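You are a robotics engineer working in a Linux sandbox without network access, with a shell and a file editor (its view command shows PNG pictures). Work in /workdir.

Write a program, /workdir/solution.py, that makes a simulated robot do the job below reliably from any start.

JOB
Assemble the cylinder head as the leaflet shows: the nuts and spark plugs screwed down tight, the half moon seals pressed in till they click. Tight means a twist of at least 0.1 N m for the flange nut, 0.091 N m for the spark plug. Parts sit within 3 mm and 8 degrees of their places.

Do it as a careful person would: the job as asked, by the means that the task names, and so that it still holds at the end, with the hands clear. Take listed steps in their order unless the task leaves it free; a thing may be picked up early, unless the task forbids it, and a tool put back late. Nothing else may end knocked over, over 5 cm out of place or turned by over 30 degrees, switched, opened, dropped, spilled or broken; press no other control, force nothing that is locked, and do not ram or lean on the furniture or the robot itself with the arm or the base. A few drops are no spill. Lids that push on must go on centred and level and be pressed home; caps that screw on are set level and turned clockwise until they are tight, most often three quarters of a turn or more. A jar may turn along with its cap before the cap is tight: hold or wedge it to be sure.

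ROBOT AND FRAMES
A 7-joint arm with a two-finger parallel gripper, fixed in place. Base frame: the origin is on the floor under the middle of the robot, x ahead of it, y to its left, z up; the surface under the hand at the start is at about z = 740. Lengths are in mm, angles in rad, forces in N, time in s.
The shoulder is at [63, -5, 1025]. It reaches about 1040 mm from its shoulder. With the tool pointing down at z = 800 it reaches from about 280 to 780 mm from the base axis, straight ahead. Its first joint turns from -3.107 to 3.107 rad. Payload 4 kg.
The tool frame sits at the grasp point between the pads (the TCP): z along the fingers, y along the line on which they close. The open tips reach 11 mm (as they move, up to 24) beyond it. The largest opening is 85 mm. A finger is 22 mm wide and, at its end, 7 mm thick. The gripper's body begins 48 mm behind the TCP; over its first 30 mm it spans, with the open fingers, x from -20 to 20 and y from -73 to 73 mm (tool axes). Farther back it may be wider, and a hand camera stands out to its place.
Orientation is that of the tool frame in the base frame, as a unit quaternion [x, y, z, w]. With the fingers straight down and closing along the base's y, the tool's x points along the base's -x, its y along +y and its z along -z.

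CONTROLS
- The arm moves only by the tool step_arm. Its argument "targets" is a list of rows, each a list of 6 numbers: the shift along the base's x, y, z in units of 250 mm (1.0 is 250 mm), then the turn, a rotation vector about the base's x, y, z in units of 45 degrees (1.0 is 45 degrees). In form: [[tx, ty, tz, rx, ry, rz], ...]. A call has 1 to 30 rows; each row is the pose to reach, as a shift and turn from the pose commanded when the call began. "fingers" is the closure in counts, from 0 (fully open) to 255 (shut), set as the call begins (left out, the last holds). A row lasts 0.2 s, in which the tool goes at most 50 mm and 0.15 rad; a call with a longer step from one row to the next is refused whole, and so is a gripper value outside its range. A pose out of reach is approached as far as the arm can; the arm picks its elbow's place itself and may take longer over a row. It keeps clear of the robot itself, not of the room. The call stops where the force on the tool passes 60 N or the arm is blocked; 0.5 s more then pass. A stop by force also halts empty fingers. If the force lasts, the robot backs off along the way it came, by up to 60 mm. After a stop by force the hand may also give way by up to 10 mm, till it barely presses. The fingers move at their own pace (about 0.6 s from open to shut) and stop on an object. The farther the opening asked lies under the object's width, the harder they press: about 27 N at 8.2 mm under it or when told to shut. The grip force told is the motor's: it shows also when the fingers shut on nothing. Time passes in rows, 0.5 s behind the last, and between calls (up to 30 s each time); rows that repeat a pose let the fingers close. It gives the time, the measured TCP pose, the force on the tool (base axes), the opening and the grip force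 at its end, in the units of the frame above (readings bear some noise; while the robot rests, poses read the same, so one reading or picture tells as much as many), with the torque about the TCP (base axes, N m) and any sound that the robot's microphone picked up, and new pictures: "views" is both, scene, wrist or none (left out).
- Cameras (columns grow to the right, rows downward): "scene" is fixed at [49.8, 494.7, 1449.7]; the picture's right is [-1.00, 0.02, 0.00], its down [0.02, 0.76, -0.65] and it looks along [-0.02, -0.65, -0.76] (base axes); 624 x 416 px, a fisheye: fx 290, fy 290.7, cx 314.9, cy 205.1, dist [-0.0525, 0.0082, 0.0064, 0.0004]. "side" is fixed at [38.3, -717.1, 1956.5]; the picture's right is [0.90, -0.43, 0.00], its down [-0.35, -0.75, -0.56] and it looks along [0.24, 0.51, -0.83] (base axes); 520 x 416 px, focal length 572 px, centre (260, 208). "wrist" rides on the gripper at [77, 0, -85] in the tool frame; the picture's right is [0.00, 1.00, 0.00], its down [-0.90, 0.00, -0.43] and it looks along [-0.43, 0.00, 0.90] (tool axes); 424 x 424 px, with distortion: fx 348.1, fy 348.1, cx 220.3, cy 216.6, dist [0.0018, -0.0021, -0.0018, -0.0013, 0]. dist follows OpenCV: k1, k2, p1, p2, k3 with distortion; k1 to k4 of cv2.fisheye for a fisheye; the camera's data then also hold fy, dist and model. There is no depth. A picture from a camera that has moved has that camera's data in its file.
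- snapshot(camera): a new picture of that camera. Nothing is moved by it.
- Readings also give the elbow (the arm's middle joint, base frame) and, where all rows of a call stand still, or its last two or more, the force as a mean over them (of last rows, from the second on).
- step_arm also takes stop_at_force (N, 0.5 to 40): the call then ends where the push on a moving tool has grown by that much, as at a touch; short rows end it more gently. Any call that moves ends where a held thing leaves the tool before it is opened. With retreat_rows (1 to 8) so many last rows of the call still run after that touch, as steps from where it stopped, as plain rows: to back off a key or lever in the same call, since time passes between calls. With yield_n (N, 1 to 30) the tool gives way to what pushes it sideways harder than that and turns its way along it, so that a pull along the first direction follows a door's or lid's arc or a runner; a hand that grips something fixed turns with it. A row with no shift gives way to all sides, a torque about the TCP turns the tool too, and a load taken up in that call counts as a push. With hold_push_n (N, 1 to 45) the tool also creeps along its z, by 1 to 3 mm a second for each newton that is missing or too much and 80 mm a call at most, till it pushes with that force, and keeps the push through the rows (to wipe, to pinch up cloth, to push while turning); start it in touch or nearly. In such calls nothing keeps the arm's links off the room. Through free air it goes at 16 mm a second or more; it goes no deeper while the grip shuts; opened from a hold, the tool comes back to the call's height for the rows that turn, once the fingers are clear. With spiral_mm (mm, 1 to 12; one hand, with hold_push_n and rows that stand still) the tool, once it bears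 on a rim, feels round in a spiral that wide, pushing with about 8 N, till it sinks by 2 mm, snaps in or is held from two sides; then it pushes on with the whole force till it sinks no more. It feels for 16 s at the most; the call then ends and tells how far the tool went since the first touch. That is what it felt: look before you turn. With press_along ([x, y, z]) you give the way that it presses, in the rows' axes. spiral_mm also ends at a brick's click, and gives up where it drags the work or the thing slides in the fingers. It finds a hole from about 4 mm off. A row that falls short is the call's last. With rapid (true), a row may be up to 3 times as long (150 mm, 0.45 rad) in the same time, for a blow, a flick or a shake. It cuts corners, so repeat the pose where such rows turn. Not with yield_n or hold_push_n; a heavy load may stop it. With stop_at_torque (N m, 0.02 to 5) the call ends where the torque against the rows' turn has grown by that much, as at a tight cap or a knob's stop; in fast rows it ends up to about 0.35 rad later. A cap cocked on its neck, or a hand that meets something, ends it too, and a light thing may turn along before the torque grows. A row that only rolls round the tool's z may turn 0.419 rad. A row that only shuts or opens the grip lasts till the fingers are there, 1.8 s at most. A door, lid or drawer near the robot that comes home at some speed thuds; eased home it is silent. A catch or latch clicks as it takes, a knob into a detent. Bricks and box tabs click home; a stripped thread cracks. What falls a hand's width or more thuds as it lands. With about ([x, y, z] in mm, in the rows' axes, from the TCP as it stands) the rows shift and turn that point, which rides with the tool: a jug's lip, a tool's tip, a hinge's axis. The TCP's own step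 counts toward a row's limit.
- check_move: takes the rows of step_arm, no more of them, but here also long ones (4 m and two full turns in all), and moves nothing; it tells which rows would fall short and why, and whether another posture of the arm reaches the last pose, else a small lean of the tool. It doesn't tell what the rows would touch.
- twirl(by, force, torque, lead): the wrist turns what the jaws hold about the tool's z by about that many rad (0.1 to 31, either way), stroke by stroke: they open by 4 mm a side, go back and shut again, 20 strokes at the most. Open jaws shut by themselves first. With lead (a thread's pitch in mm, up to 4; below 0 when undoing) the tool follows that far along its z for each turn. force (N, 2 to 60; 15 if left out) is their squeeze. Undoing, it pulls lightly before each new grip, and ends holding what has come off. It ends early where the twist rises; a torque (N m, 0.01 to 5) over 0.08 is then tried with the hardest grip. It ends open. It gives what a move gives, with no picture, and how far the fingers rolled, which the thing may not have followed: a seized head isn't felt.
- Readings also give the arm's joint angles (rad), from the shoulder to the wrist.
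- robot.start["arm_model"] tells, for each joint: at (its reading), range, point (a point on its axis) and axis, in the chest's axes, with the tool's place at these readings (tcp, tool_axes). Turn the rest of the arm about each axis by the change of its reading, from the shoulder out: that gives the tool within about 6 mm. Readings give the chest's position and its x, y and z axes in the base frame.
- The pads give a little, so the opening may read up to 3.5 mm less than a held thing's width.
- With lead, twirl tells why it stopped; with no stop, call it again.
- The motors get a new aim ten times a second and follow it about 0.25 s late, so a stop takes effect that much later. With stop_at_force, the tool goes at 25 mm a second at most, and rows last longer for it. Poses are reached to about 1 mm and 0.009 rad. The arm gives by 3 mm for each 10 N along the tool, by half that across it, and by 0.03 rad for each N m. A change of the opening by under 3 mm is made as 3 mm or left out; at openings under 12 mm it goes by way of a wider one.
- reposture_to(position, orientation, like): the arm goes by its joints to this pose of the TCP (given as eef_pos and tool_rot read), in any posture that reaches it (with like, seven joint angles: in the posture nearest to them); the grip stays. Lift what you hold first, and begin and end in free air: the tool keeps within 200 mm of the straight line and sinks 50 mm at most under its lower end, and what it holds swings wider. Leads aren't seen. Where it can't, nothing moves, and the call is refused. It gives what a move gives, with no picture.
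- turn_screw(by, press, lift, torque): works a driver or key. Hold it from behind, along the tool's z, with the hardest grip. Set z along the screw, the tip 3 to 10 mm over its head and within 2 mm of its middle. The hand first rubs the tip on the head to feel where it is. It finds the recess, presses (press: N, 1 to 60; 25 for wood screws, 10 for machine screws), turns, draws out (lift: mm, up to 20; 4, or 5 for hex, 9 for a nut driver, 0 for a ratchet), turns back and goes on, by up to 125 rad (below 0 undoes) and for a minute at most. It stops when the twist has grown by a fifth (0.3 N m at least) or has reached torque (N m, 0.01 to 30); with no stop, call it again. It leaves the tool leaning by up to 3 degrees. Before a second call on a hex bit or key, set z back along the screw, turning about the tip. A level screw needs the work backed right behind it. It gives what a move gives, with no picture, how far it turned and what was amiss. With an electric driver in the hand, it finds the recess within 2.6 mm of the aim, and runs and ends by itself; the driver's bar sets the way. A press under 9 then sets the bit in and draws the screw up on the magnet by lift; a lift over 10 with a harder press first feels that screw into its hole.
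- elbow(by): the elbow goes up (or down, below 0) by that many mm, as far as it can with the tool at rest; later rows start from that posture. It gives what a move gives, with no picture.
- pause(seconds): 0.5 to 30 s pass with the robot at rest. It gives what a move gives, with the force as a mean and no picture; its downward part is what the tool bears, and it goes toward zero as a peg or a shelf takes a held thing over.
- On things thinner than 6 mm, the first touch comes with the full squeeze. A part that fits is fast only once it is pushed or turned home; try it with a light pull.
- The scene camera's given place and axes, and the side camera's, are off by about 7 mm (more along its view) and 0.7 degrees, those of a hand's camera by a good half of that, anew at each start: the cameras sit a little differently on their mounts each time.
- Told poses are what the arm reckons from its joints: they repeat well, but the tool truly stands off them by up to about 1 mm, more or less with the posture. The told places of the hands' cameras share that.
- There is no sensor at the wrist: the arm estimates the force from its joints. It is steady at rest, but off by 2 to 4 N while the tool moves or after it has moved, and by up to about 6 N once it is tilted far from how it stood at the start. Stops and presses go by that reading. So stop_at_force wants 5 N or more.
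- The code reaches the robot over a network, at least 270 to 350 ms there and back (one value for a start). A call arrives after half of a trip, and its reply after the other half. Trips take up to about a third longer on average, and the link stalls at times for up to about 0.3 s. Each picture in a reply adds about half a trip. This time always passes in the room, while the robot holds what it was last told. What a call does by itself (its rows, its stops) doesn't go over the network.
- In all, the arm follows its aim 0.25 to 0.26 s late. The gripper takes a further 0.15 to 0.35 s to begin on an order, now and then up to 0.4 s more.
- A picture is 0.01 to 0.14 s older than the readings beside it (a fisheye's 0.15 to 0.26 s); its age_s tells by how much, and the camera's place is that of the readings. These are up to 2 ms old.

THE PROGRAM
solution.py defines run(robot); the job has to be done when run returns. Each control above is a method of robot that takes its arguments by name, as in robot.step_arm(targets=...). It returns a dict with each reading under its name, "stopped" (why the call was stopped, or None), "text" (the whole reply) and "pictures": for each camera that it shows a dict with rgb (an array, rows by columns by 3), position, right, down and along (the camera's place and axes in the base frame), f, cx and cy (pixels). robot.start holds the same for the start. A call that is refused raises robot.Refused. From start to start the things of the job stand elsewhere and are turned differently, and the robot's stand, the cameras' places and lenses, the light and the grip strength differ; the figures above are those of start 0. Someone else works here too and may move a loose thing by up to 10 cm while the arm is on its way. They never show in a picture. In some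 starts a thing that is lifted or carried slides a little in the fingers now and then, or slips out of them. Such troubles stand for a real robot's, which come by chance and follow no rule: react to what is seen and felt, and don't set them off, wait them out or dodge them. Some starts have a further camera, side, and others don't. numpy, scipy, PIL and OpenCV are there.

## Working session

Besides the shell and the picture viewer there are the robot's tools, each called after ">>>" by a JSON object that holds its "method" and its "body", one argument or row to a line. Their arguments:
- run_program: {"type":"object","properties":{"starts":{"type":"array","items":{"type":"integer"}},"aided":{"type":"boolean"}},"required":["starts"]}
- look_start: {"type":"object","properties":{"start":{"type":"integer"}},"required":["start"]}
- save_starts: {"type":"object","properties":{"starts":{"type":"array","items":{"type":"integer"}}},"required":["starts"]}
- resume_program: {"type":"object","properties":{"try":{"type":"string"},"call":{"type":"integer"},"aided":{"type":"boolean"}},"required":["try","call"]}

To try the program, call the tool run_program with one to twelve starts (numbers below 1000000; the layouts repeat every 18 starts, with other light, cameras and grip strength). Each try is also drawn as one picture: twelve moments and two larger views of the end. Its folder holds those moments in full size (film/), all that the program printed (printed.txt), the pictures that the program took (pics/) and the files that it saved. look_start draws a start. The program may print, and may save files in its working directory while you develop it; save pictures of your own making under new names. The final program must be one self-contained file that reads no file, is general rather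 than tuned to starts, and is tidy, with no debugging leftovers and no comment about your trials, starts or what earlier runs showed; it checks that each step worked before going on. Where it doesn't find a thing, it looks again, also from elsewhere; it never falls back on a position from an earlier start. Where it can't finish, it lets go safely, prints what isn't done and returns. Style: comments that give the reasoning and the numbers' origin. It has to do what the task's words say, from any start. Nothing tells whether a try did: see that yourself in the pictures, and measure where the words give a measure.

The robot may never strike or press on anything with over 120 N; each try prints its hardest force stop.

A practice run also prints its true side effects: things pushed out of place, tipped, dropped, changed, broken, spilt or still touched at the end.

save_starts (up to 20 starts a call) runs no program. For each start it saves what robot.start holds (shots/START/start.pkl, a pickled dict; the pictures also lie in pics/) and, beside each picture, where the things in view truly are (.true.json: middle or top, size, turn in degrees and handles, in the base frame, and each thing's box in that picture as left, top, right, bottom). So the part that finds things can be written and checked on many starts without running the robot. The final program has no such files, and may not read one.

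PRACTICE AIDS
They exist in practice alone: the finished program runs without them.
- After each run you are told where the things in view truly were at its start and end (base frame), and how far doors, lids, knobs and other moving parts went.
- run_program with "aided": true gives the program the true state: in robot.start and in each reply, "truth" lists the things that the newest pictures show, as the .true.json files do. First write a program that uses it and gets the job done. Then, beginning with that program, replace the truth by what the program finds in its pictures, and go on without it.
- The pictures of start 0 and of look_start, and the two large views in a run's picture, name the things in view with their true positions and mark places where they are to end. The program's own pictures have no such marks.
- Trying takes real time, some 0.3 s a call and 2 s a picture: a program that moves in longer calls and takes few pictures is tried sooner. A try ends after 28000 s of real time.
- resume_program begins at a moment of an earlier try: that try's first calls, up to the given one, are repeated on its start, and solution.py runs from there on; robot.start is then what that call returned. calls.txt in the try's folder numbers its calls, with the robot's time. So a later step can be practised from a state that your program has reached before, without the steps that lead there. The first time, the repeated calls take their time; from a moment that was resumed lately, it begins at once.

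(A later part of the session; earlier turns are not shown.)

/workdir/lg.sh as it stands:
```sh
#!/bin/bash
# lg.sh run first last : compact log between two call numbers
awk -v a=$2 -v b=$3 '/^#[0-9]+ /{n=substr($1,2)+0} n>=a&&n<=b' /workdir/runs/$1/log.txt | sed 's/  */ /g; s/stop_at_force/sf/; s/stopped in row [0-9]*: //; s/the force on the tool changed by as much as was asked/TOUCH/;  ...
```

>>> {"method": "run_program", "body": {
  "starts": [0,3,6,13],
  "aided": true
}}

```text
start 0: the program ran to its end; ended at 782 s after 219 calls; force stops 0; side effects: none; picture: runs/020_start0/film.png
truly, at the start (base frame, mm): cylinder head middle [389.0, 34.0, 803.0], turned 97.0 degrees; bucket tappet middle [406.0, 336.0, 761.0], turned -175.0 degrees; bucket tappet middle [404.0, 292.0, 761.0], turned -95.0 degrees; bucket tappet middle [475.0, 357.0, 761.0], turned -95.0 degrees; bucket tappet middle [451.0, 296.0, 761.0], turned 65.0 degrees; camshaft middle [450.0, -235.0, 781.0], turned 0.0 degrees; cam bearing cap middle [284.0, -329.0, 749.0], turned 0.0 degrees; cam bearing cap middle [532.0, -311.0, 758.0], turned -112.0 degrees; flange nut middle [456.0, -331.0, 754.0], turned -54.0 degrees; flange nut middle [577.0, -358.0, 754.0], turned -117.0 degrees; flange nut middle [374.0, -426.0, 745.0], turned -72.0 degrees; flange nut middle [541.0, -83.0, 745.0], turned 86.0 degrees; spark plug middle [335.0, 369.0, 782.0], turned -95.0 degrees; spark plug middle [329.0, 299.0, 782.0], turned -95.0 degrees; half moon seal middle [524.0, 219.0, 748.0], turned -94.0 degrees; half moon seal middle [581.0, 113.0, 749.0], turned 129.0 degrees
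truly, at the end (base frame, mm): cylinder head middle [389.0, 34.0, 803.0], turned 97.0 degrees; bucket tappet middle [352.0, 133.0, 822.0], turned 23.0 degrees; bucket tappet middle [360.0, 78.0, 813.0], turned -34.0 degrees; bucket tappet middle [378.0, -71.0, 813.0], turned 33.0 degrees; bucket tappet middle [371.0, -15.0, 813.0], turned -95.0 degrees; camshaft middle [450.0, -235.0, 781.0], turned 0.0 degrees; cam bearing cap middle [284.0, -329.0, 749.0], turned 0.0 degrees; cam bearing cap middle [532.0, -311.0, 758.0], turned -112.0 degrees; flange nut middle [456.0, -331.0, 754.0], turned -54.0 degrees; flange nut middle [577.0, -358.0, 754.0], turned -117.0 degrees; flange nut middle [374.0, -426.0, 745.0], turned -72.0 degrees; flange nut middle [541.0, -83.0, 745.0], turned 86.0 degrees; spark plug middle [335.0, 369.0, 782.0], turned -95.0 degrees; spark plug middle [329.0, 299.0, 782.0], turned -95.0 degrees; half moon seal middle [524.0, 219.0, 748.0], turned -94.0 degrees; half moon seal middle [581.0, 113.0, 749.0], turned 129.0 degrees
107s #24 Trying again: DROPPED tappet over head from [397.  14. 902.].
248s #67 Trying again: DROPPED tappet over head from [378.  13. 902.].
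347s #100 Trying again: DROPPED tappet over head from [360.  79. 901.].
383s #111 Trying again: the tappet slipped out of the jaws.
576s #165 Trying again: DROPPED tappet  from [372. 138. 917.].
769s #218 STUCK no tappet is to be found
769s #218 The cylinder head is assembled.
782s #219 end

start 3: the program ran to its end; ended at 1965 s after 459 calls; force stops 0; side effects: none; picture: runs/020_start3/film.png
truly, at the start (base frame, mm): cylinder head middle [410.0, -17.0, 803.0], turned -92.0 degrees; bucket tappet middle [405.0, 330.0, 761.0], turned 56.0 degrees; bucket tappet middle [415.0, 260.0, 761.0], turned -92.0 degrees; bucket tappet middle [481.0, 329.0, 761.0], turned -92.0 degrees; bucket tappet middle [468.0, 286.0, 761.0], turned -102.0 degrees; camshaft middle [450.0, -235.0, 781.0], turned 0.0 degrees; cam bearing cap middle [409.0, -447.0, 749.0], turned 140.0 degrees; cam bearing cap middle [396.0, -332.0, 758.0], turned -99.0 degrees; flange nut middle [495.0, -307.0, 754.0], turned 150.0 degrees; flange nut middle [543.0, 66.0, 745.0], turned -79.0 degrees; flange nut middle [338.0, -370.0, 754.0], turned -40.0 degrees; flange nut middle [533.0, -463.0, 745.0], turned -12.0 degrees; spark plug middle [342.0, 332.0, 782.0], turned -92.0 degrees; spark plug middle [340.0, 262.0, 782.0], turned -92.0 degrees; half moon seal middle [422.0, 199.0, 750.0], turned -178.0 degrees; half moon seal middle [275.0, 236.0, 749.0], turned 38.0 degrees
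truly, at the end (base frame, mm): cylinder head middle [410.0, -17.0, 803.0], turned -92.0 degrees; bucket tappet middle [431.0, -121.0, 813.0], turned -52.0 degrees; bucket tappet middle [433.0, -65.0, 813.0], turned 26.0 degrees; bucket tappet middle [436.0, 29.0, 813.0], turned -30.0 degrees; bucket tappet middle [438.0, 85.0, 813.0], turned 77.0 degrees; camshaft middle [450.0, -235.0, 781.0], turned 0.0 degrees; cam bearing cap middle [409.0, -447.0, 749.0], turned 140.0 degrees; cam bearing cap middle [396.0, -332.0, 758.0], turned -99.0 degrees; flange nut middle [495.0, -307.0, 754.0], turned 150.0 degrees; flange nut middle [543.0, 66.0, 745.0], turned -79.0 degrees; flange nut middle [338.0, -370.0, 754.0], turned -40.0 degrees; flange nut middle [533.0, -463.0, 745.0], turned -12.0 degrees; spark plug middle [342.0, 332.0, 782.0], turned -92.0 degrees; spark plug middle [340.0, 262.0, 782.0], turned -92.0 degrees; half moon seal middle [422.0, 199.0, 750.0], turned -178.0 degrees; half moon seal middle [275.0, 236.0, 749.0], turned 38.0 degrees
104s #23 Trying again: DROPPED tappet over head from [438.  84. 901.].
276s #64 Trying again: the tappet won't go into its place.
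298s #71 Trying again: there is no room to put the tappet down.
399s #92 Trying again: the tappet won't go into its place.
421s #99 Trying again: there is no room to put the tappet down.
528s #120 Trying again: the tappet won't go into its place.
557s #128 Trying again: there is no room to put the tappet down.
665s #149 Trying again: the tappet won't go into its place.
690s #156 Trying again: there is no room to put the tappet down.
800s #178 Trying again: the tappet won't go into its place.
802s #179 Trying again: there is no room to put the tappet down.
907s #200 Trying again: the tappet won't go into its place.
909s #201 Trying again: there is no room to put the tappet down.
1014s #222 Trying again: the tappet won't go into its place.
1016s #223 Trying again: there is no room to put the tappet down.
1120s #244 Trying again: the tappet won't go into its place.
1122s #245 Trying again: there is no room to put the tappet down.
1227s #266 Trying again: the tappet won't go into its place.
1229s #267 Trying again: there is no room to put the tappet down.
1334s #288 Trying again: the tappet won't go into its place.
1336s #289 Trying again: there is no room to put the tappet down.
1441s #310 Trying again: the tappet won't go into its place.
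1443s #311 Trying again: there is no room to put the tappet down.
1443s #311 STUCK the tappet could not be fitted
1479s #324 Trying again: DROPPED tappet  from [469. 247. 901.].
1567s #352 Trying again: DROPPED tappet over head from [423.  78. 901.].
1656s #372 Trying again: the fingers met something on the way to the tappet.
1884s #434 Trying again: DROPPED tappet  from [421.  78. 901.].
1963s #458 The cylinder head is assembled.
1965s #459 end

start 6: the program ran to its end; ended at 2054 s after 519 calls; force stops 0; side effects: none; picture: runs/020_start6/film.png
truly, at the start (base frame, mm): cylinder head middle [486.0, 321.0, 803.0], turned -45.0 degrees; bucket tappet middle [191.0, 537.0, 761.0], turned -45.0 degrees; bucket tappet middle [221.0, 504.0, 761.0], turned -145.0 degrees; bucket tappet middle [237.0, 583.0, 761.0], turned -45.0 degrees; bucket tappet middle [278.0, 548.0, 761.0], turned 56.0 degrees; camshaft middle [626.0, 152.0, 781.0], turned 45.0 degrees; cam bearing cap middle [837.0, 119.0, 754.0], turned -126.0 degrees; cam bearing cap middle [791.0, 160.0, 758.0], turned 137.0 degrees; flange nut middle [629.0, 82.0, 754.0], turned -54.0 degrees; flange nut middle [599.0, -56.0, 745.0], turned -34.0 degrees; flange nut middle [469.0, 55.0, 745.0], turned -19.0 degrees; flange nut middle [752.0, 81.0, 754.0], turned -2.0 degrees; spark plug middle [138.0, 484.0, 782.0], turned -45.0 degrees; spark plug middle [187.0, 435.0, 782.0], turned -45.0 degrees; half moon seal middle [338.0, 717.0, 749.0], turned 164.0 degrees; half moon seal middle [150.0, 383.0, 749.0], turned 64.0 degrees
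truly, at the end (base frame, mm): cylinder head middle [486.0, 320.0, 803.0], turned -45.0 degrees; bucket tappet middle [433.0, 409.0, 823.0], turned 4.0 degrees; bucket tappet middle [470.0, 371.0, 813.0], turned 81.0 degrees; bucket tappet middle [433.0, 455.0, 827.0], turned 56.0 degrees; bucket tappet middle [394.0, 415.0, 827.0], turned -24.0 degrees; camshaft middle [626.0, 152.0, 781.0], turned 45.0 degrees; cam bearing cap middle [837.0, 119.0, 754.0], turned -126.0 degrees; cam bearing cap middle [791.0, 160.0, 758.0], turned 137.0 degrees; flange nut middle [629.0, 82.0, 754.0], turned -54.0 degrees; flange nut middle [599.0, -56.0, 745.0], turned -34.0 degrees; flange nut middle [469.0, 55.0, 745.0], turned -19.0 degrees; flange nut middle [752.0, 81.0, 754.0], turned -2.0 degrees; spark plug middle [138.0, 484.0, 782.0], turned -45.0 degrees; spark plug middle [187.0, 435.0, 782.0], turned -45.0 degrees; half moon seal middle [338.0, 717.0, 749.0], turned 164.0 degrees; half moon seal middle [150.0, 383.0, 749.0], turned 64.0 degrees
113s #25 Trying again: DROPPED tappet over head from [429. 412. 901.].
188s #49 Trying again: the tappet has left its place.
366s #91 Trying again: the tappet won't go into its place.
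404s #104 Trying again: the jaws did not shut on the tappet as they should.
558s #138 Trying again: the tappet won't go into its place.
718s #176 Trying again: the tappet won't go into its place.
873s #212 Trying again: the tappet won't go into its place.
1023s #248 Trying again: the tappet won't go into its place.
1167s #284 Trying again: the tappet won't go into its place.
1311s #320 Trying again: the tappet won't go into its place.
1452s #356 Trying again: the tappet won't go into its place.
1602s #392 Trying again: the tappet won't go into its place.
1615s #397 STUCK the tappet could not be fitted
1644s #407 Trying again: DROPPED tappet over head from [424. 400. 902.].
1919s #482 STUCK no tappet is to be found
2052s #518 STUCK no tappet is to be found
2052s #518 The cylinder head is assembled.
2054s #519 end

start 13: the program ran to its end; ended at 593 s after 171 calls; force stops 0; side effects: none; picture: runs/020_start13/film.png
truly, at the start (base frame, mm): cylinder head middle [437.0, -59.0, 803.0], turned -85.0 degrees; bucket tappet middle [411.0, 291.0, 761.0], turned -95.0 degrees; bucket tappet middle [404.0, 221.0, 761.0], turned -95.0 degrees; bucket tappet middle [454.0, 283.0, 761.0], turned 5.0 degrees; bucket tappet middle [469.0, 215.0, 761.0], turned -95.0 degrees; camshaft middle [450.0, -285.0, 781.0], turned 0.0 degrees; cam bearing cap middle [496.0, -506.0, 749.0], turned 109.0 degrees; cam bearing cap middle [392.0, -369.0, 758.0], turned 93.0 degrees; flange nut middle [450.0, -350.0, 754.0], turned -120.0 degrees; flange nut middle [595.0, -463.0, 745.0], turned 7.0 degrees; flange nut middle [551.0, -351.0, 754.0], turned 6.0 degrees; flange nut middle [280.0, -349.0, 745.0], turned 161.0 degrees; spark plug middle [336.0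, 297.0, 782.0], turned -95.0 degrees; spark plug middle [329.0, 228.0, 782.0], turned -95.0 degrees; half moon seal middle [514.0, 141.0, 749.0], turned -157.0 degrees; half moon seal middle [489.0, 351.0, 749.0], turned -160.0 degrees
truly, at the end (base frame, mm): cylinder head middle [437.0, -59.0, 803.0], turned -85.0 degrees; bucket tappet middle [470.0, -160.0, 813.0], turned 6.0 degrees; bucket tappet middle [452.0, 45.0, 813.0], turned -31.0 degrees; bucket tappet middle [457.0, -10.0, 813.0], turned 178.0 degrees; bucket tappet middle [465.0, -104.0, 813.0], turned -152.0 degrees; camshaft middle [450.0, -285.0, 781.0], turned 0.0 degrees; cam bearing cap middle [496.0, -506.0, 749.0], turned 109.0 degrees; cam bearing cap middle [392.0, -369.0, 758.0], turned 93.0 degrees; flange nut middle [450.0, -350.0, 754.0], turned -120.0 degrees; flange nut middle [595.0, -463.0, 745.0], turned 7.0 degrees; flange nut middle [551.0, -351.0, 754.0], turned 6.0 degrees; flange nut middle [280.0, -349.0, 745.0], turned 161.0 degrees; spark plug middle [336.0, 297.0, 782.0], turned -95.0 degrees; spark plug middle [329.0, 228.0, 782.0], turned -95.0 degrees; half moon seal middle [514.0, 141.0, 749.0], turned -157.0 degrees; half moon seal middle [489.0, 351.0, 749.0], turned -160.0 degrees
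114s #25 Trying again: DROPPED tappet  from [442. 101. 901.].
202s #53 Trying again: DROPPED tappet over head from [457.   7. 901.].
338s #96 Trying again: DROPPED tappet over head from [466. -36. 902.].
471s #138 Trying again: DROPPED tappet over head from [458. -38. 902.].
591s #170 The cylinder head is assembled.
593s #171 end
```

```bash
cd /workdir && ./lg.sh 020_start3 22 75 210 | grep -v "^ *$" | head -90
```

```text
#22 102s _carry_drop<set_in<_install_on 10 [-169.5 7.9 164.] F [0.8 -0.5 0.7] w 28.1 
#23 104s _carry_drop<set_in<_install_on 3 {'fingers': 112} [-102.3 0.5 166.5] F [-0.9 -0.3 0.6] w 47.2 
!! Trying again: DROPPED tappet over head from [438. 84. 901.].
#24 105s recover<_install_on 2 [-103.2 0.5 196.7] F [0.7 -0.3 -0.5] w 47.2 
#25 107s go<look<measure_head 4 [-151.5 -9.2 205.7] F [0.6 -1.1 2.1] w 85.1 PIC
#26 110s go<look<measure_head 13 [-107.1 22.3 211.9] F [-0.1 1.6 0.7] w 85.1 PIC
 fit fit_head cylinder head n2 d=[0.2 0.4 0.1 -0. -0. -0.] m0.61 seen963
 measure_head: [434.5 -18.5 740.1 -0. -0. -91.6] TRUE d=[-1.1 0.9 0.4] yaw -92.0 tilt 0
 examine: tappet False 0 TRUE d=[1.5 1.4 9.9] yaw 99.0 tilt 56
#27 113s go<look<search_near 3 [-120.8 63.7 224.9] F [2. -1.4 -0.1] w 85.1 PIC
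#28 117s go<look<search_near 13 [3.1 31.2 207.] F [-0.4 1.9 0.2] w 85.1 PIC
 seek: False
#29 122s look_from_above<portray<search_head 22 [-100.9 -26.4 253.2] F [1.4 -0.2 -1.] w 85.1 
#30 124s look_from_above<portray<search_head 2 [-104.3 -26. 255.3] F [0.5 -1.8 -2.5] w 85.1 PIC
#31 128s look_from_above<portray<search_head 15 [-69.5 -29.8 260.2] F [-1.2 -1.3 1.5] w 85.1 PIC
#32 130s look_from_above<portray<search_head 6 [72.1 48.1 246.7] F [0.4 -0.6 1.6] w 85.1 PIC
#33 134s look_from_above<portray<search_head 15 [104. -29.3 255.2] F [-0.2 0.6 1.6] w 85.1 PIC
 seek: False
 mark_change: tappet [442.6 91.3 820.1 0. 0. 0.] m0.47 TRUE d=[-3.6 -5.3 2.9] yaw 99.0 tilt 56
#34 140s go<look<find 17 [-110.1 6.2 157.9] F [1.3 0. -0.1] w 85.1 PIC
#35 143s go<look<find 13 [-127.7 5. 156.] F [2.7 1.8 0.8] w 85.1 PIC
 puzzle_out: [442.65 91.29 820.09] tappet [438.4 85.2 824. -68.8 -30.6 32.4] m0.09 TRUE d=[0.6 0.8 -1.] yaw 99.0 tilt 56
 review: was tappet [442.6 91.3 820.1 0. 0. 0.] m0.47 TRUE d=[-3.6 -5.3 2.9] yaw 99.0 tilt 56 
 now None
#36 150s go<look<search_near 11 [-128.4 68.5 225.3] F [0.3 -1. -0.4] w 85.1 PIC
#37 153s go<look<search_near 13 [-4.4 35.5 206.4] F [-0.7 -0.8 -1.4] w 85.1 PIC
 seek: False
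#38 158s go<look<find 18 [-278.4 -26.7 99.] F [-1.3 0.3 -0.2] w 85.1 PIC
#39 163s go<look<find 17 [-278.7 -28.7 99.2] F [0.1 -0.2 -0.4] w 85.1 PIC
 review: was tappet [414.8 259.6 761.3 0.1 -0.1 17.4] m0.55 TRUE d=[0.2 0.4 -0.3] yaw -92.0 tilt 0 
 now tappet [414.6 259.6 760.7 -0. 0. -23.5] m0.55 TRUE d=[0.4 0.4 0.3] yaw -92.0 tilt 0
 direct: (array([0. , 0. , 26.9, 180. , 0. , 60.]), 38)
#40 170s go<reach_for<pick 20 {'fingers': 141} [-277.6 -27.6 69.5] F [1.1 -0.2 2.4] w 37.6 PIC
 fit reach_for tappet n1 d=[-0.2 0.1 0.1 -0.1 -0.1 1.6] m0.56 seen97
#41 173s reach_for<pick 9 {'sf': 8} [-277. -27.3 24.5] F [-0.3 0.3 2.5] w 37.6 
#42 174s jaws<pick 1 {'fingers': 207} [-277. -27.5 23.5] F [-0.9 0.6 1.8] w 27.7 PIC
 in_hand: [0.1 -0.2 -0.6 0. 0. -0.] m0.61 TRUE d=[0.2 0.8 0.3] yaw -91.0 tilt 0
#43 176s pick<_install_on 3 [-277.2 -27.6 53.7] F [0.7 -1.1 -1.1] w 27.7 
#44 180s go<carry_to<_carry_drop 15 [-103.1 -0.4 159.] F [-1.6 -2.1 0.8] w 27.7 PIC
 in_hand: [0.1 -0.3 -0.5 0.5 1. -0.] m0.50 TRUE d=[-0.1 0.5 0.8] yaw -39.0 tilt 0
 fit fit_head cylinder head n1 d=[0.3 -0.2 -0. -0. -0. 0.] m0.57 seen247
#45 182s set_in<_install_on 6 [-103.5 1.8 113.8] F [3.8 -7.3 38.5] w 27.7 
#46 184s set_in<_install_on 8 {'sf': 6} [-103.9 1.8 105.5] F [-0.1 -0.6 0.9] w 27.1 TOUCH
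#47 202s set_in<_install_on 3 {'hold_push_n': 8, 'spiral_mm': 3, 'press_along': [0, 0, -1]} [-103.9 5.1 105.] F [-1.6 -1. 7.2] w 27.1
#48 203s set_in<_install_on 3 [-101.9 3.4 128.4] F [-1.1 -0.7 -2.] w 27.1 
#49 205s go<look<measure_head 6 [-123.8 -12. 199.9] F [2.1 0.1 0.4] w 27.1 PIC
#50 210s go<look<measure_head 17 [-104.1 23.3 199.7] F [-0.8 -1.3 0.3] w 27.1 PIC
 fit fit_head cylinder head n2 d=[-0.3 -0. 0.1 -0. -0. 0.1] m0.56 seen673
 measure_head: [434.5 -18.2 740.1 -0. -0. -91.5] TRUE d=[-1.1 0.6 0.4] yaw -92.0 tilt 0
#51 214s go<carry_to<_carry_drop 13 [-103.5 -0.3 158.8] F [1.1 0.2 0.6] w 27.1 PIC
 in_hand: [0.1 -0.1 -0.3 -0.2 1. -0.] m0.15 TRUE d=[0. 0.7 8.9] yaw -35.0 tilt 0
 fit fit_head cylinder head n1 d=[0.4 -0.4 0. -0. -0. -0.1] m0.53 seen247
#52 216s set_in<_install_on 6 [-102.6 1.1 104.7] F [1.4 -2.9 19.7] w 27.1 
#53 218s set_in<_install_on 8 {'sf': 6} [-102.9 1.3 105.1] F [-0.1 -1.5 3.3] w 27.1 TOUCH
#54 235s set_in<_install_on 3 {'hold_push_n': 8, 'spiral_mm': 3, 'press_along': [0, 0, -1]} [-103.9 4.3 104.6] F [-2.8 -2.5 8.9] w 27.1
#55 236s set_in<_install_on 3 [-101.6 3.2 128.8] F [0.8 -0.8 -1.1] w 27.1 
#56 238s go<look<measure_head 6 [-122.7 -11.9 199.7] F [1.1 0.2 -1.7] w 27.1 PIC
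#57 243s go<look<measure_head 17 [-104.4 23.7 199.6] F [-1.7 -1.8 -0.3] w 27.1 PIC
 fit fit_head cylinder head n2 d=[0.2 -0.1 0.1 -0. 0. -0.1] m0.56 seen672
 measure_head: [434.4 -18.4 740.1 -0. 0. -91.6] TRUE d=[-0.9 0.8 0.4] yaw -92.0 tilt 0
#58 247s go<carry_to<_carry_drop 13 [-103.5 -0.8 159.] F [0.9 0.7 0.3] w 27.1 PIC
 in_hand: [0.1 -0.1 -2.3 0.1 -1.5 -0.] m0.17 TRUE d=[0.5 -0. 9.7] yaw -35.0 tilt 0
 fit fit_head cylinder head n1 d=[0.2 -0.4 -0. -0. -0. -0.] m0.53 seen248
#59 249s set_in<_install_on 6 [-102.8 0.8 104.6] F [0.2 -5.2 18.4] w 27.1 
#60 251s set_in<_install_on 8 {'sf': 6} [-103.1 0.7 105.] F [-1. -2.2 2.7] w 27.1 TOUCH
#61 268s set_in<_install_on 3 {'hold_push_n': 8, 'spiral_mm': 3, 'press_along': [0, 0, -1]} [-104.4 3.8 104.8] F [-1.9 -2.5 9.1] w 27.1
#62 269s set_in<_install_on 3 [-101.9 3.4 129.4] F [0.7 1.6 -0.9] w 27.1 
#63 271s go<look<measure_head 6 [-124. -12.5 200.] F [1.7 0.6 -0.8] w 27.1 PIC
#64 276s go<look<measure_head 17 [-103. 24.4 199.6] F [-1.3 -1.6 -2.] w 27.1 PIC
 fit fit_head cylinder head n2 d=[-0.1 -0.1 0.1 -0. -0. -0.] m0.56 seen684
 measure_head: [434.3 -18.3 740.1 -0. -0. -91.6] TRUE d=[-0.8 0.7 0.4] yaw -92.0 tilt 0
!! Trying again: the tappet won't go into its place.
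#65 278s recover<_install_on 3 [-103.3 23.9 229.6] F [-0.6 0.8 -1.2] w 27.1 
 putting_down: [556. -92. 778.5 180. 0. -10.5]
#66 282s go<put_down<recover 15 [70. 123.4 39.1] F [0.3 -0.7 0.4] w 27.1 
#67 284s put_down<recover<_install_on 9 {'sf': 7} [70.6 124.2 7.2] F [1.5 0.3 1.1] w 27.1 
 putting_down: [556. -20. 778.5 180. 0. -2.3]
#68 287s go<put_down<recover 9 [-1.9 121.2 38.5] F [0.5 0.9 -1.4] w 27.1 
#69 290s put_down<recover<_install_on 9 {'sf': 7} [-1.8 121.8 6.8] F [0.3 1.7 1.3] w 27.1 
 putting_down: [556. 148. 778.5 180. 0. 16.6]
#70 295s go<put_down<recover 20 [-169.4 117.4 40.] F [0.7 -0.5 -1.1] w 27.1 
#71 298s put_down<recover<_install_on 9 {'sf': 7} [-169.9 116.7 6.2] F [-2.3 1.9 1.] w 27.1 
!! Trying again: there is no room to put the tappet down.
#72 302s go<carry_to<_carry_drop 20 [-103. 0.1 159.3] F [1.4 0.7 0.9] w 27.1 PIC
 in_hand: [0. -0.2 -1.9 -0.1 -0.8 -0.] m0.18 TRUE d=[-0.3 0.3 9.4] yaw -36.0 tilt 0
 fit fit_head cylinder head n1 d=[0.2 -0.1 0. -0. -0. 0.] m0.53 seen248
#73 305s set_in<_install_on 6 [-103.1 0.6 104.5] F [3.3 -3.2 23.3] w 27.1 
#74 306s set_in<_install_on 8 {'sf': 6} [-103.3 0.5 104.5] F [-1.1 -1.2 3.1] w 27.1 TOUCH
#75 324s set_in<_install_on 3 {'hold_push_n': 8, 'spiral_mm': 3, 'press_along': [0, 0, -1]} [-103.5 4. 103.9] F [-1.2 -0.3 7.9] w 27.1
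```

```bash
cd /workdir && ./lg.sh 020_start6 24 70 210 | grep -v "^ *$" | head -80; echo ======; ./lg.sh 020_start0 164 182 210
```

```text
#24 111s _carry_drop<set_in<_install_on 12 [-157.7 -3.4 164.] F [-0.5 -0.2 0.6] w 28.1 
#25 113s _carry_drop<set_in<_install_on 3 {'fingers': 112} [-104.5 -0.2 166.5] F [-2.3 0.7 1.5] w 47.5 
!! Trying again: DROPPED tappet over head from [429. 412. 901.].
#26 114s recover<_install_on 3 [-104.3 0.4 196.4] F [-1.4 -0.7 -1.5] w 47.5 
#27 116s go<look<measure_head 5 [-127.7 -7.8 208.8] F [-1.8 0.1 2.5] w 85.3 PIC
#28 121s go<look<measure_head 17 [-97.1 25.8 209.3] F [-2.4 0.6 -0.5] w 85.3 PIC
 fit fit_head cylinder head n2 d=[0.1 -0.1 -0. -0. 0. 0.] m0.61 seen823
 measure_head: [502.9 338. 740. -0. 0. -45.2] TRUE d=[-0.2 -0.5 0.5] yaw -45.0 tilt 0
 examine: tappet False 0 TRUE d=[-10.2 10.7 14.] yaw 21.0 tilt 0
#29 123s go<look<search_near 3 [-100.6 68.2 220.5] F [-0.8 0.1 -0.1] w 85.3 PIC
#30 127s go<look<search_near 17 [-165.6 -31.8 221.7] F [-1.9 0.5 0.8] w 85.3 PIC
 seek: False
#31 130s look_from_above<portray<search_head 5 [-107. -17.8 251.1] F [-2.1 1.1 -0.3] w 85.3 PIC
#32 134s look_from_above<portray<search_head 15 [-67.9 -27.7 257.9] F [-3.2 -0.5 1.3] w 85.3 PIC
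#33 136s look_from_above<portray<search_head 6 [83.6 48.5 242.3] F [-2.5 -0.2 0.6] w 85.3 PIC
#34 140s look_from_above<portray<search_head 14 [103.9 -37.7 251.5] F [-2.3 -0.4 -0.2] w 85.3 PIC
 seek: False
 mark_change: tappet [436. 405.5 844. 0. 0. 0.] m0.42 TRUE d=[-16. 16.5 -17.] yaw 21.0 tilt 0
#35 144s go<look<find 6 [-93.1 -5.3 178.] F [-1.6 -1.1 0.5] w 85.3 PIC
#36 149s go<look<find 17 [-91.7 4.6 178.1] F [-2.6 0.3 2.1] w 85.3 PIC
 puzzle_out: [436.04 405.48 844.03] tappet [433. 397.7 853.2 59.2 -56.6 -22.8] m0.29 TRUE d=[-13. 24.3 -26.2] yaw 21.0 tilt 0
 review: was tappet [436. 405.5 844. 0. 0. 0.] m0.42 TRUE d=[-16. 16.5 -17.] yaw 21.0 tilt 0 
 now None
#37 154s go<look<find 11 [-361.5 -76.1 95.6] F [-1.4 0.3 -0.8] w 85.3 PIC
#38 158s go<look<find 13 [-345.1 -71. 93.1] F [-1.5 1.9 0.3] w 85.3 PIC
 review: was tappet [190.3 537.5 761.7 0.5 0.2 -13.2] m0.59 TRUE d=[0.7 -0.5 -0.7] yaw -45.0 tilt 0 
 now tappet [190.2 537.3 760.7 -0. 0. -6.1] m0.60 TRUE d=[0.8 -0.3 0.3] yaw -45.0 tilt 0
 direct: (array([0. , -0. , 26.9, 180. , 0. , 105.]), 38)
#39 164s go<reach_for<pick 14 {'fingers': 141} [-361.3 -81.5 69.4] F [0.3 0.6 -0.3] w 38.3 PIC
 fit reach_for tappet n1 d=[0.1 -0.6 0.1 0.2 0. 4.8] m0.62 seen96
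#40 167s reach_for<pick 10 {'sf': 8} [-361.9 -82.5 24.7] F [-1.1 1.2 1.2] w 38.3 
#41 168s jaws<pick 1 {'fingers': 207} [-361.7 -82.4 24.] F [-1.4 1.5 0.8] w 27.5 PIC
 in_hand: [0. 0.1 -1. -0.3 0.2 -0.] m0.64 TRUE d=[1.3 -0.2 0.3] yaw -45.0 tilt 0
#42 170s pick<_install_on 3 [-361.9 -82.2 53.7] F [-1.6 -0.1 1.8] w 27.5 
#43 175s go<carry_to<_carry_drop 18 [-102.7 0.4 160.] F [-2.8 -0.1 -0.] w 27.5 PIC
 in_hand: [-0.1 0.1 -0.4 -0.2 1.5 -0.] m0.56 TRUE d=[0.3 -0.5 0.4] yaw -9.0 tilt 0
 fit fit_head cylinder head n1 d=[0.1 0.1 0.2 -0. 0. -0.] m0.53 seen257
#44 177s set_in<_install_on 6 [-97.9 1.2 111.1] F [7.4 -3.2 26.6] w 27.5 
#45 179s set_in<_install_on 8 {'sf': 6} [-102.3 -0.7 81.] F [-0.9 2.5 1.5] w 27.3 TOUCH
#46 180s jaws<release<fasten 1 {'fingers': 141} [-102.4 -1.1 83.] F [-1.4 2.2 0.3] w 38.3
#47 182s release<fasten<_install_on 4 [-102.7 -1.1 128.1] F [-1.3 1.8 1.] w 38.3 
#48 184s go<look<measure_head 5 [-128.6 -6.7 208.5] F [-1. 0.6 -0.3] w 85.3 PIC
#49 188s go<look<measure_head 17 [-96.2 24.8 208.6] F [-2.7 1.1 0.2] w 85.3 PIC
 fit fit_head cylinder head n2 d=[-0.2 0. 0.2 -0. 0. 0.] m0.61 seen820
 measure_head: [502.7 338.1 740.2 -0. 0. -45.2] TRUE d=[-0.1 -0.6 0.3] yaw -45.0 tilt 0
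 examine: tappet False 0 TRUE d=[1.9 -1.4 9.8] yaw 5.0 tilt 59
!! Trying again: the tappet has left its place.
#50 190s recover<_install_on 3 [-96.8 24.9 239.3] F [-1.3 -0.4 -0.1] w 85.3 
#51 192s go<look<measure_head 3 [-100.5 25.5 208.7] F [-1.4 1. 0.7] w 85.3 PIC
#52 195s go<look<measure_head 13 [-53.1 1.2 200.3] F [-0.2 1.1 0.1] w 85.3 PIC
 fit fit_head cylinder head n2 d=[0. -0.2 0.2 -0. 0. -0.] m0.63 seen705
 measure_head: [502.6 338. 740.2 -0. 0. -45.3] TRUE d=[0. -0.4 0.3] yaw -45.0 tilt 0
 examine: tappet False 0 TRUE d=[2. -1.3 9.8] yaw 5.0 tilt 59
#53 200s go<look<search_near 13 [-100.2 68.4 221.1] F [-1.3 0.3 1.8] w 85.3 PIC
#54 204s go<look<search_near 17 [-164.4 -31.5 221.3] F [-2.2 -0.4 1.7] w 85.3 PIC
 seek: False
#55 206s look_from_above<portray<search_head 5 [-106.1 -17.1 251.] F [-1.3 0.4 -1.1] w 85.3 PIC
#56 210s look_from_above<portray<search_head 15 [-67.1 -27.6 258.1] F [-2.8 0.4 1.3] w 85.3 PIC
#57 213s look_from_above<portray<search_head 6 [82.4 48.4 241.7] F [-1.9 -0.1 0.4] w 85.3 PIC
#58 216s look_from_above<portray<search_head 14 [104. -38.2 251.7] F [-3.3 1.7 0.6] w 85.3 PIC
 seek: False
 mark_change: tappet [425.2 423.2 826.2 0. 0. 0.] m0.47 TRUE d=[6.8 -13.2 -3.2] yaw 5.0 tilt 59
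#59 221s go<look<find 9 [-112.9 0.3 160.2] F [-2.8 -0.1 1.2] w 85.3 PIC
#60 226s go<look<find 17 [-111.5 9. 160.] F [-1.1 -0. -0.2] w 85.3 PIC
 puzzle_out: [425.25 423.18 826.24] tappet [432.3 411.3 825.1 66.7 -70.6 -33.7] m0.29 TRUE d=[-0.3 -1.3 -2.1] yaw 5.0 tilt 59
 review: was tappet [425.2 423.2 826.2 0. 0. 0.] m0.47 TRUE d=[6.8 -13.2 -3.2] yaw 5.0 tilt 59 
 now None
#61 230s go<look<search_near 4 [-111.3 73.2 220.8] F [-3. -1.4 -0.3] w 85.3 PIC
#62 234s go<look<search_near 17 [-176.9 -25.4 221.4] F [-3.3 0.6 0.4] w 85.3 PIC
 seek: False
#63 237s go<look<find 9 [-335.1 -84.6 93.2] F [-1.3 0.7 0.7] w 85.3 PIC
#64 241s go<look<find 13 [-313.3 -78.1 96.3] F [-2.6 0.8 0.] w 85.3 PIC
 review: was tappet [220.8 504.5 761.7 0.4 -0.3 11.7] m0.59 TRUE d=[0.2 -0.5 -0.7] yaw -145.0 tilt 0 
 now tappet [220.4 503.7 760.7 0. 0. -49.2] m0.59 TRUE d=[0.6 0.3 0.3] yaw -145.0 tilt 0
 direct: (array([0. , -0. , 26.9, 180. , 0. , 120.]), 38)
#65 245s go<reach_for<pick 3 {'fingers': 141} [-316.3 -83.8 68.6] F [-2.9 1.8 2.3] w 37.5 PIC
 fit reach_for tappet n1 d=[0.1 -0. -0. 0.2 0.1 1.5] m0.61 seen97
#66 248s reach_for<pick 9 {'sf': 8} [-317.1 -83.3 24.5] F [-0.6 0.2 -0.1] w 37.5 
#67 250s jaws<pick 1 {'fingers': 207} [-317.1 -83.3 23.6] F [-0.1 0.8 0.2] w 27.5 PIC
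 in_hand: [0.1 0. -1. 0.1 0.2 -0.] m0.57 TRUE d=[1. 0.1 0.3] yaw -145.0 tilt 0
======
#164 575s _carry_drop<set_in<_install_on 1 [104.7 -19.5 139.9] F [-0.3 0.8 -2.6] w 27.5 
#165 576s _carry_drop<set_in<_install_on 3 {'fingers': 123} [105.6 -19.6 183.6] F [0.1 0.2 -1.9] w 44.5 
!! Trying again: DROPPED tappet from [372. 138. 917.].
#166 578s recover<_install_on 3 [105.7 -19.7 213.5] F [0. 0.3 -2.9] w 44.5 
#167 580s go<look<measure_head 6 [125.7 15.2 208.8] F [-0.3 -1. 0.1] w 85.3 PIC
#168 584s go<look<measure_head 17 [105.3 -27.5 208.7] F [-0.1 0.6 -1.7] w 85.3 PIC
 fit fit_head cylinder head n2 d=[-0.5 -0.1 0.1 0. -0. 0.] m0.72 seen816
 measure_head: [364.7 31.2 740.1 0. -0. 96.6] TRUE d=[0.9 0.1 0.4] yaw 97.0 tilt 0
 examine: tappet False 0 TRUE d=[-0.8 -0.7 8.9] yaw 23.0 tilt 127
#169 587s go<look<search_near 3 [116.3 -89. 221.4] F [-1. 0.1 -1.5] w 85.3 PIC
#170 591s go<look<search_near 17 [160.4 24.3 221.9] F [-1.3 -1.4 -1.] w 85.3 PIC
 seek: False
#171 593s look_from_above<portray<search_head 5 [107.5 -11.9 251.4] F [0.9 0.3 -1.2] w 85.3 PIC
#172 597s look_from_above<portray<search_head 15 [70.4 -14.9 258.3] F [1.1 0.2 -1.3] w 85.3 PIC
#173 599s look_from_above<portray<search_head 6 [-70.2 -91.4 242.6] F [0.1 0.5 -1.3] w 85.3 PIC
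#174 603s look_from_above<portray<search_head 14 [-107.8 -11.7 251.7] F [-0.5 -0.5 0.] w 85.3 PIC
 seek: False
 mark_change: tappet [347.7 134.9 826.1 0. 0. 0.] m0.47 TRUE d=[4.3 -1.9 -4.1] yaw 23.0 tilt 127
#175 607s go<look<find 8 [86. -2.9 157.1] F [-0.8 -0.1 -0.5] w 85.3 PIC
#176 610s go<look<find 13 [106.2 0.7 160.6] F [0.1 -0. -0.9] w 85.3 PIC
 puzzle_out: [347.67 134.92 826.12] tappet [357.9 135.7 831. -14.6 11.5 -8.4] m0.37 TRUE d=[-5.9 -2.7 -9.] yaw 23.0 tilt 127
 scan: bearing cap [374.2 283.3 763.5 15.5 3.4 -179.1] m0.31 TRUE d=[157.8 -594.3 -5.5] yaw -112.0 tilt 0
 review: was tappet [347.7 134.9 826.1 0. 0. 0.] m0.47 TRUE d=[4.3 -1.9 -4.1] yaw 23.0 tilt 127 
 now None
#177 617s go<look<search_near 4 [116.7 -65.3 221.9] F [-0.2 1.1 -2.3] w 85.3 PIC
#178 622s go<look<search_near 17 [159.4 49.7 221.6] F [-0.6 -1.9 -0.9] w 85.3 PIC
 seek: False
#179 624s go<look<find 8 [278.4 -26. 108.8] F [2. 0.2 -0.2] w 85.3 PIC
#180 628s go<look<find 13 [254.5 -50.8 115.4] F [0.5 -0.3 -2.] w 85.3 PIC
 review: was bearing cap [374.2 283.3 763.5 15.5 3.4 -179.1] m0.31 TRUE d=[157.8 -594.3 -5.5] yaw -112.0 tilt 0 
 now None
#181 634s look_from_above<sweep<search_bench 13 [306.7 113. 281.6] F [-0.2 0. 0.5] w 85.3 PIC
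#182 637s look_from_above<sweep<search_bench 8 [157.8 -19.4 282.4] F [-0.5 -0. -0.5] w 85.3 PIC
```

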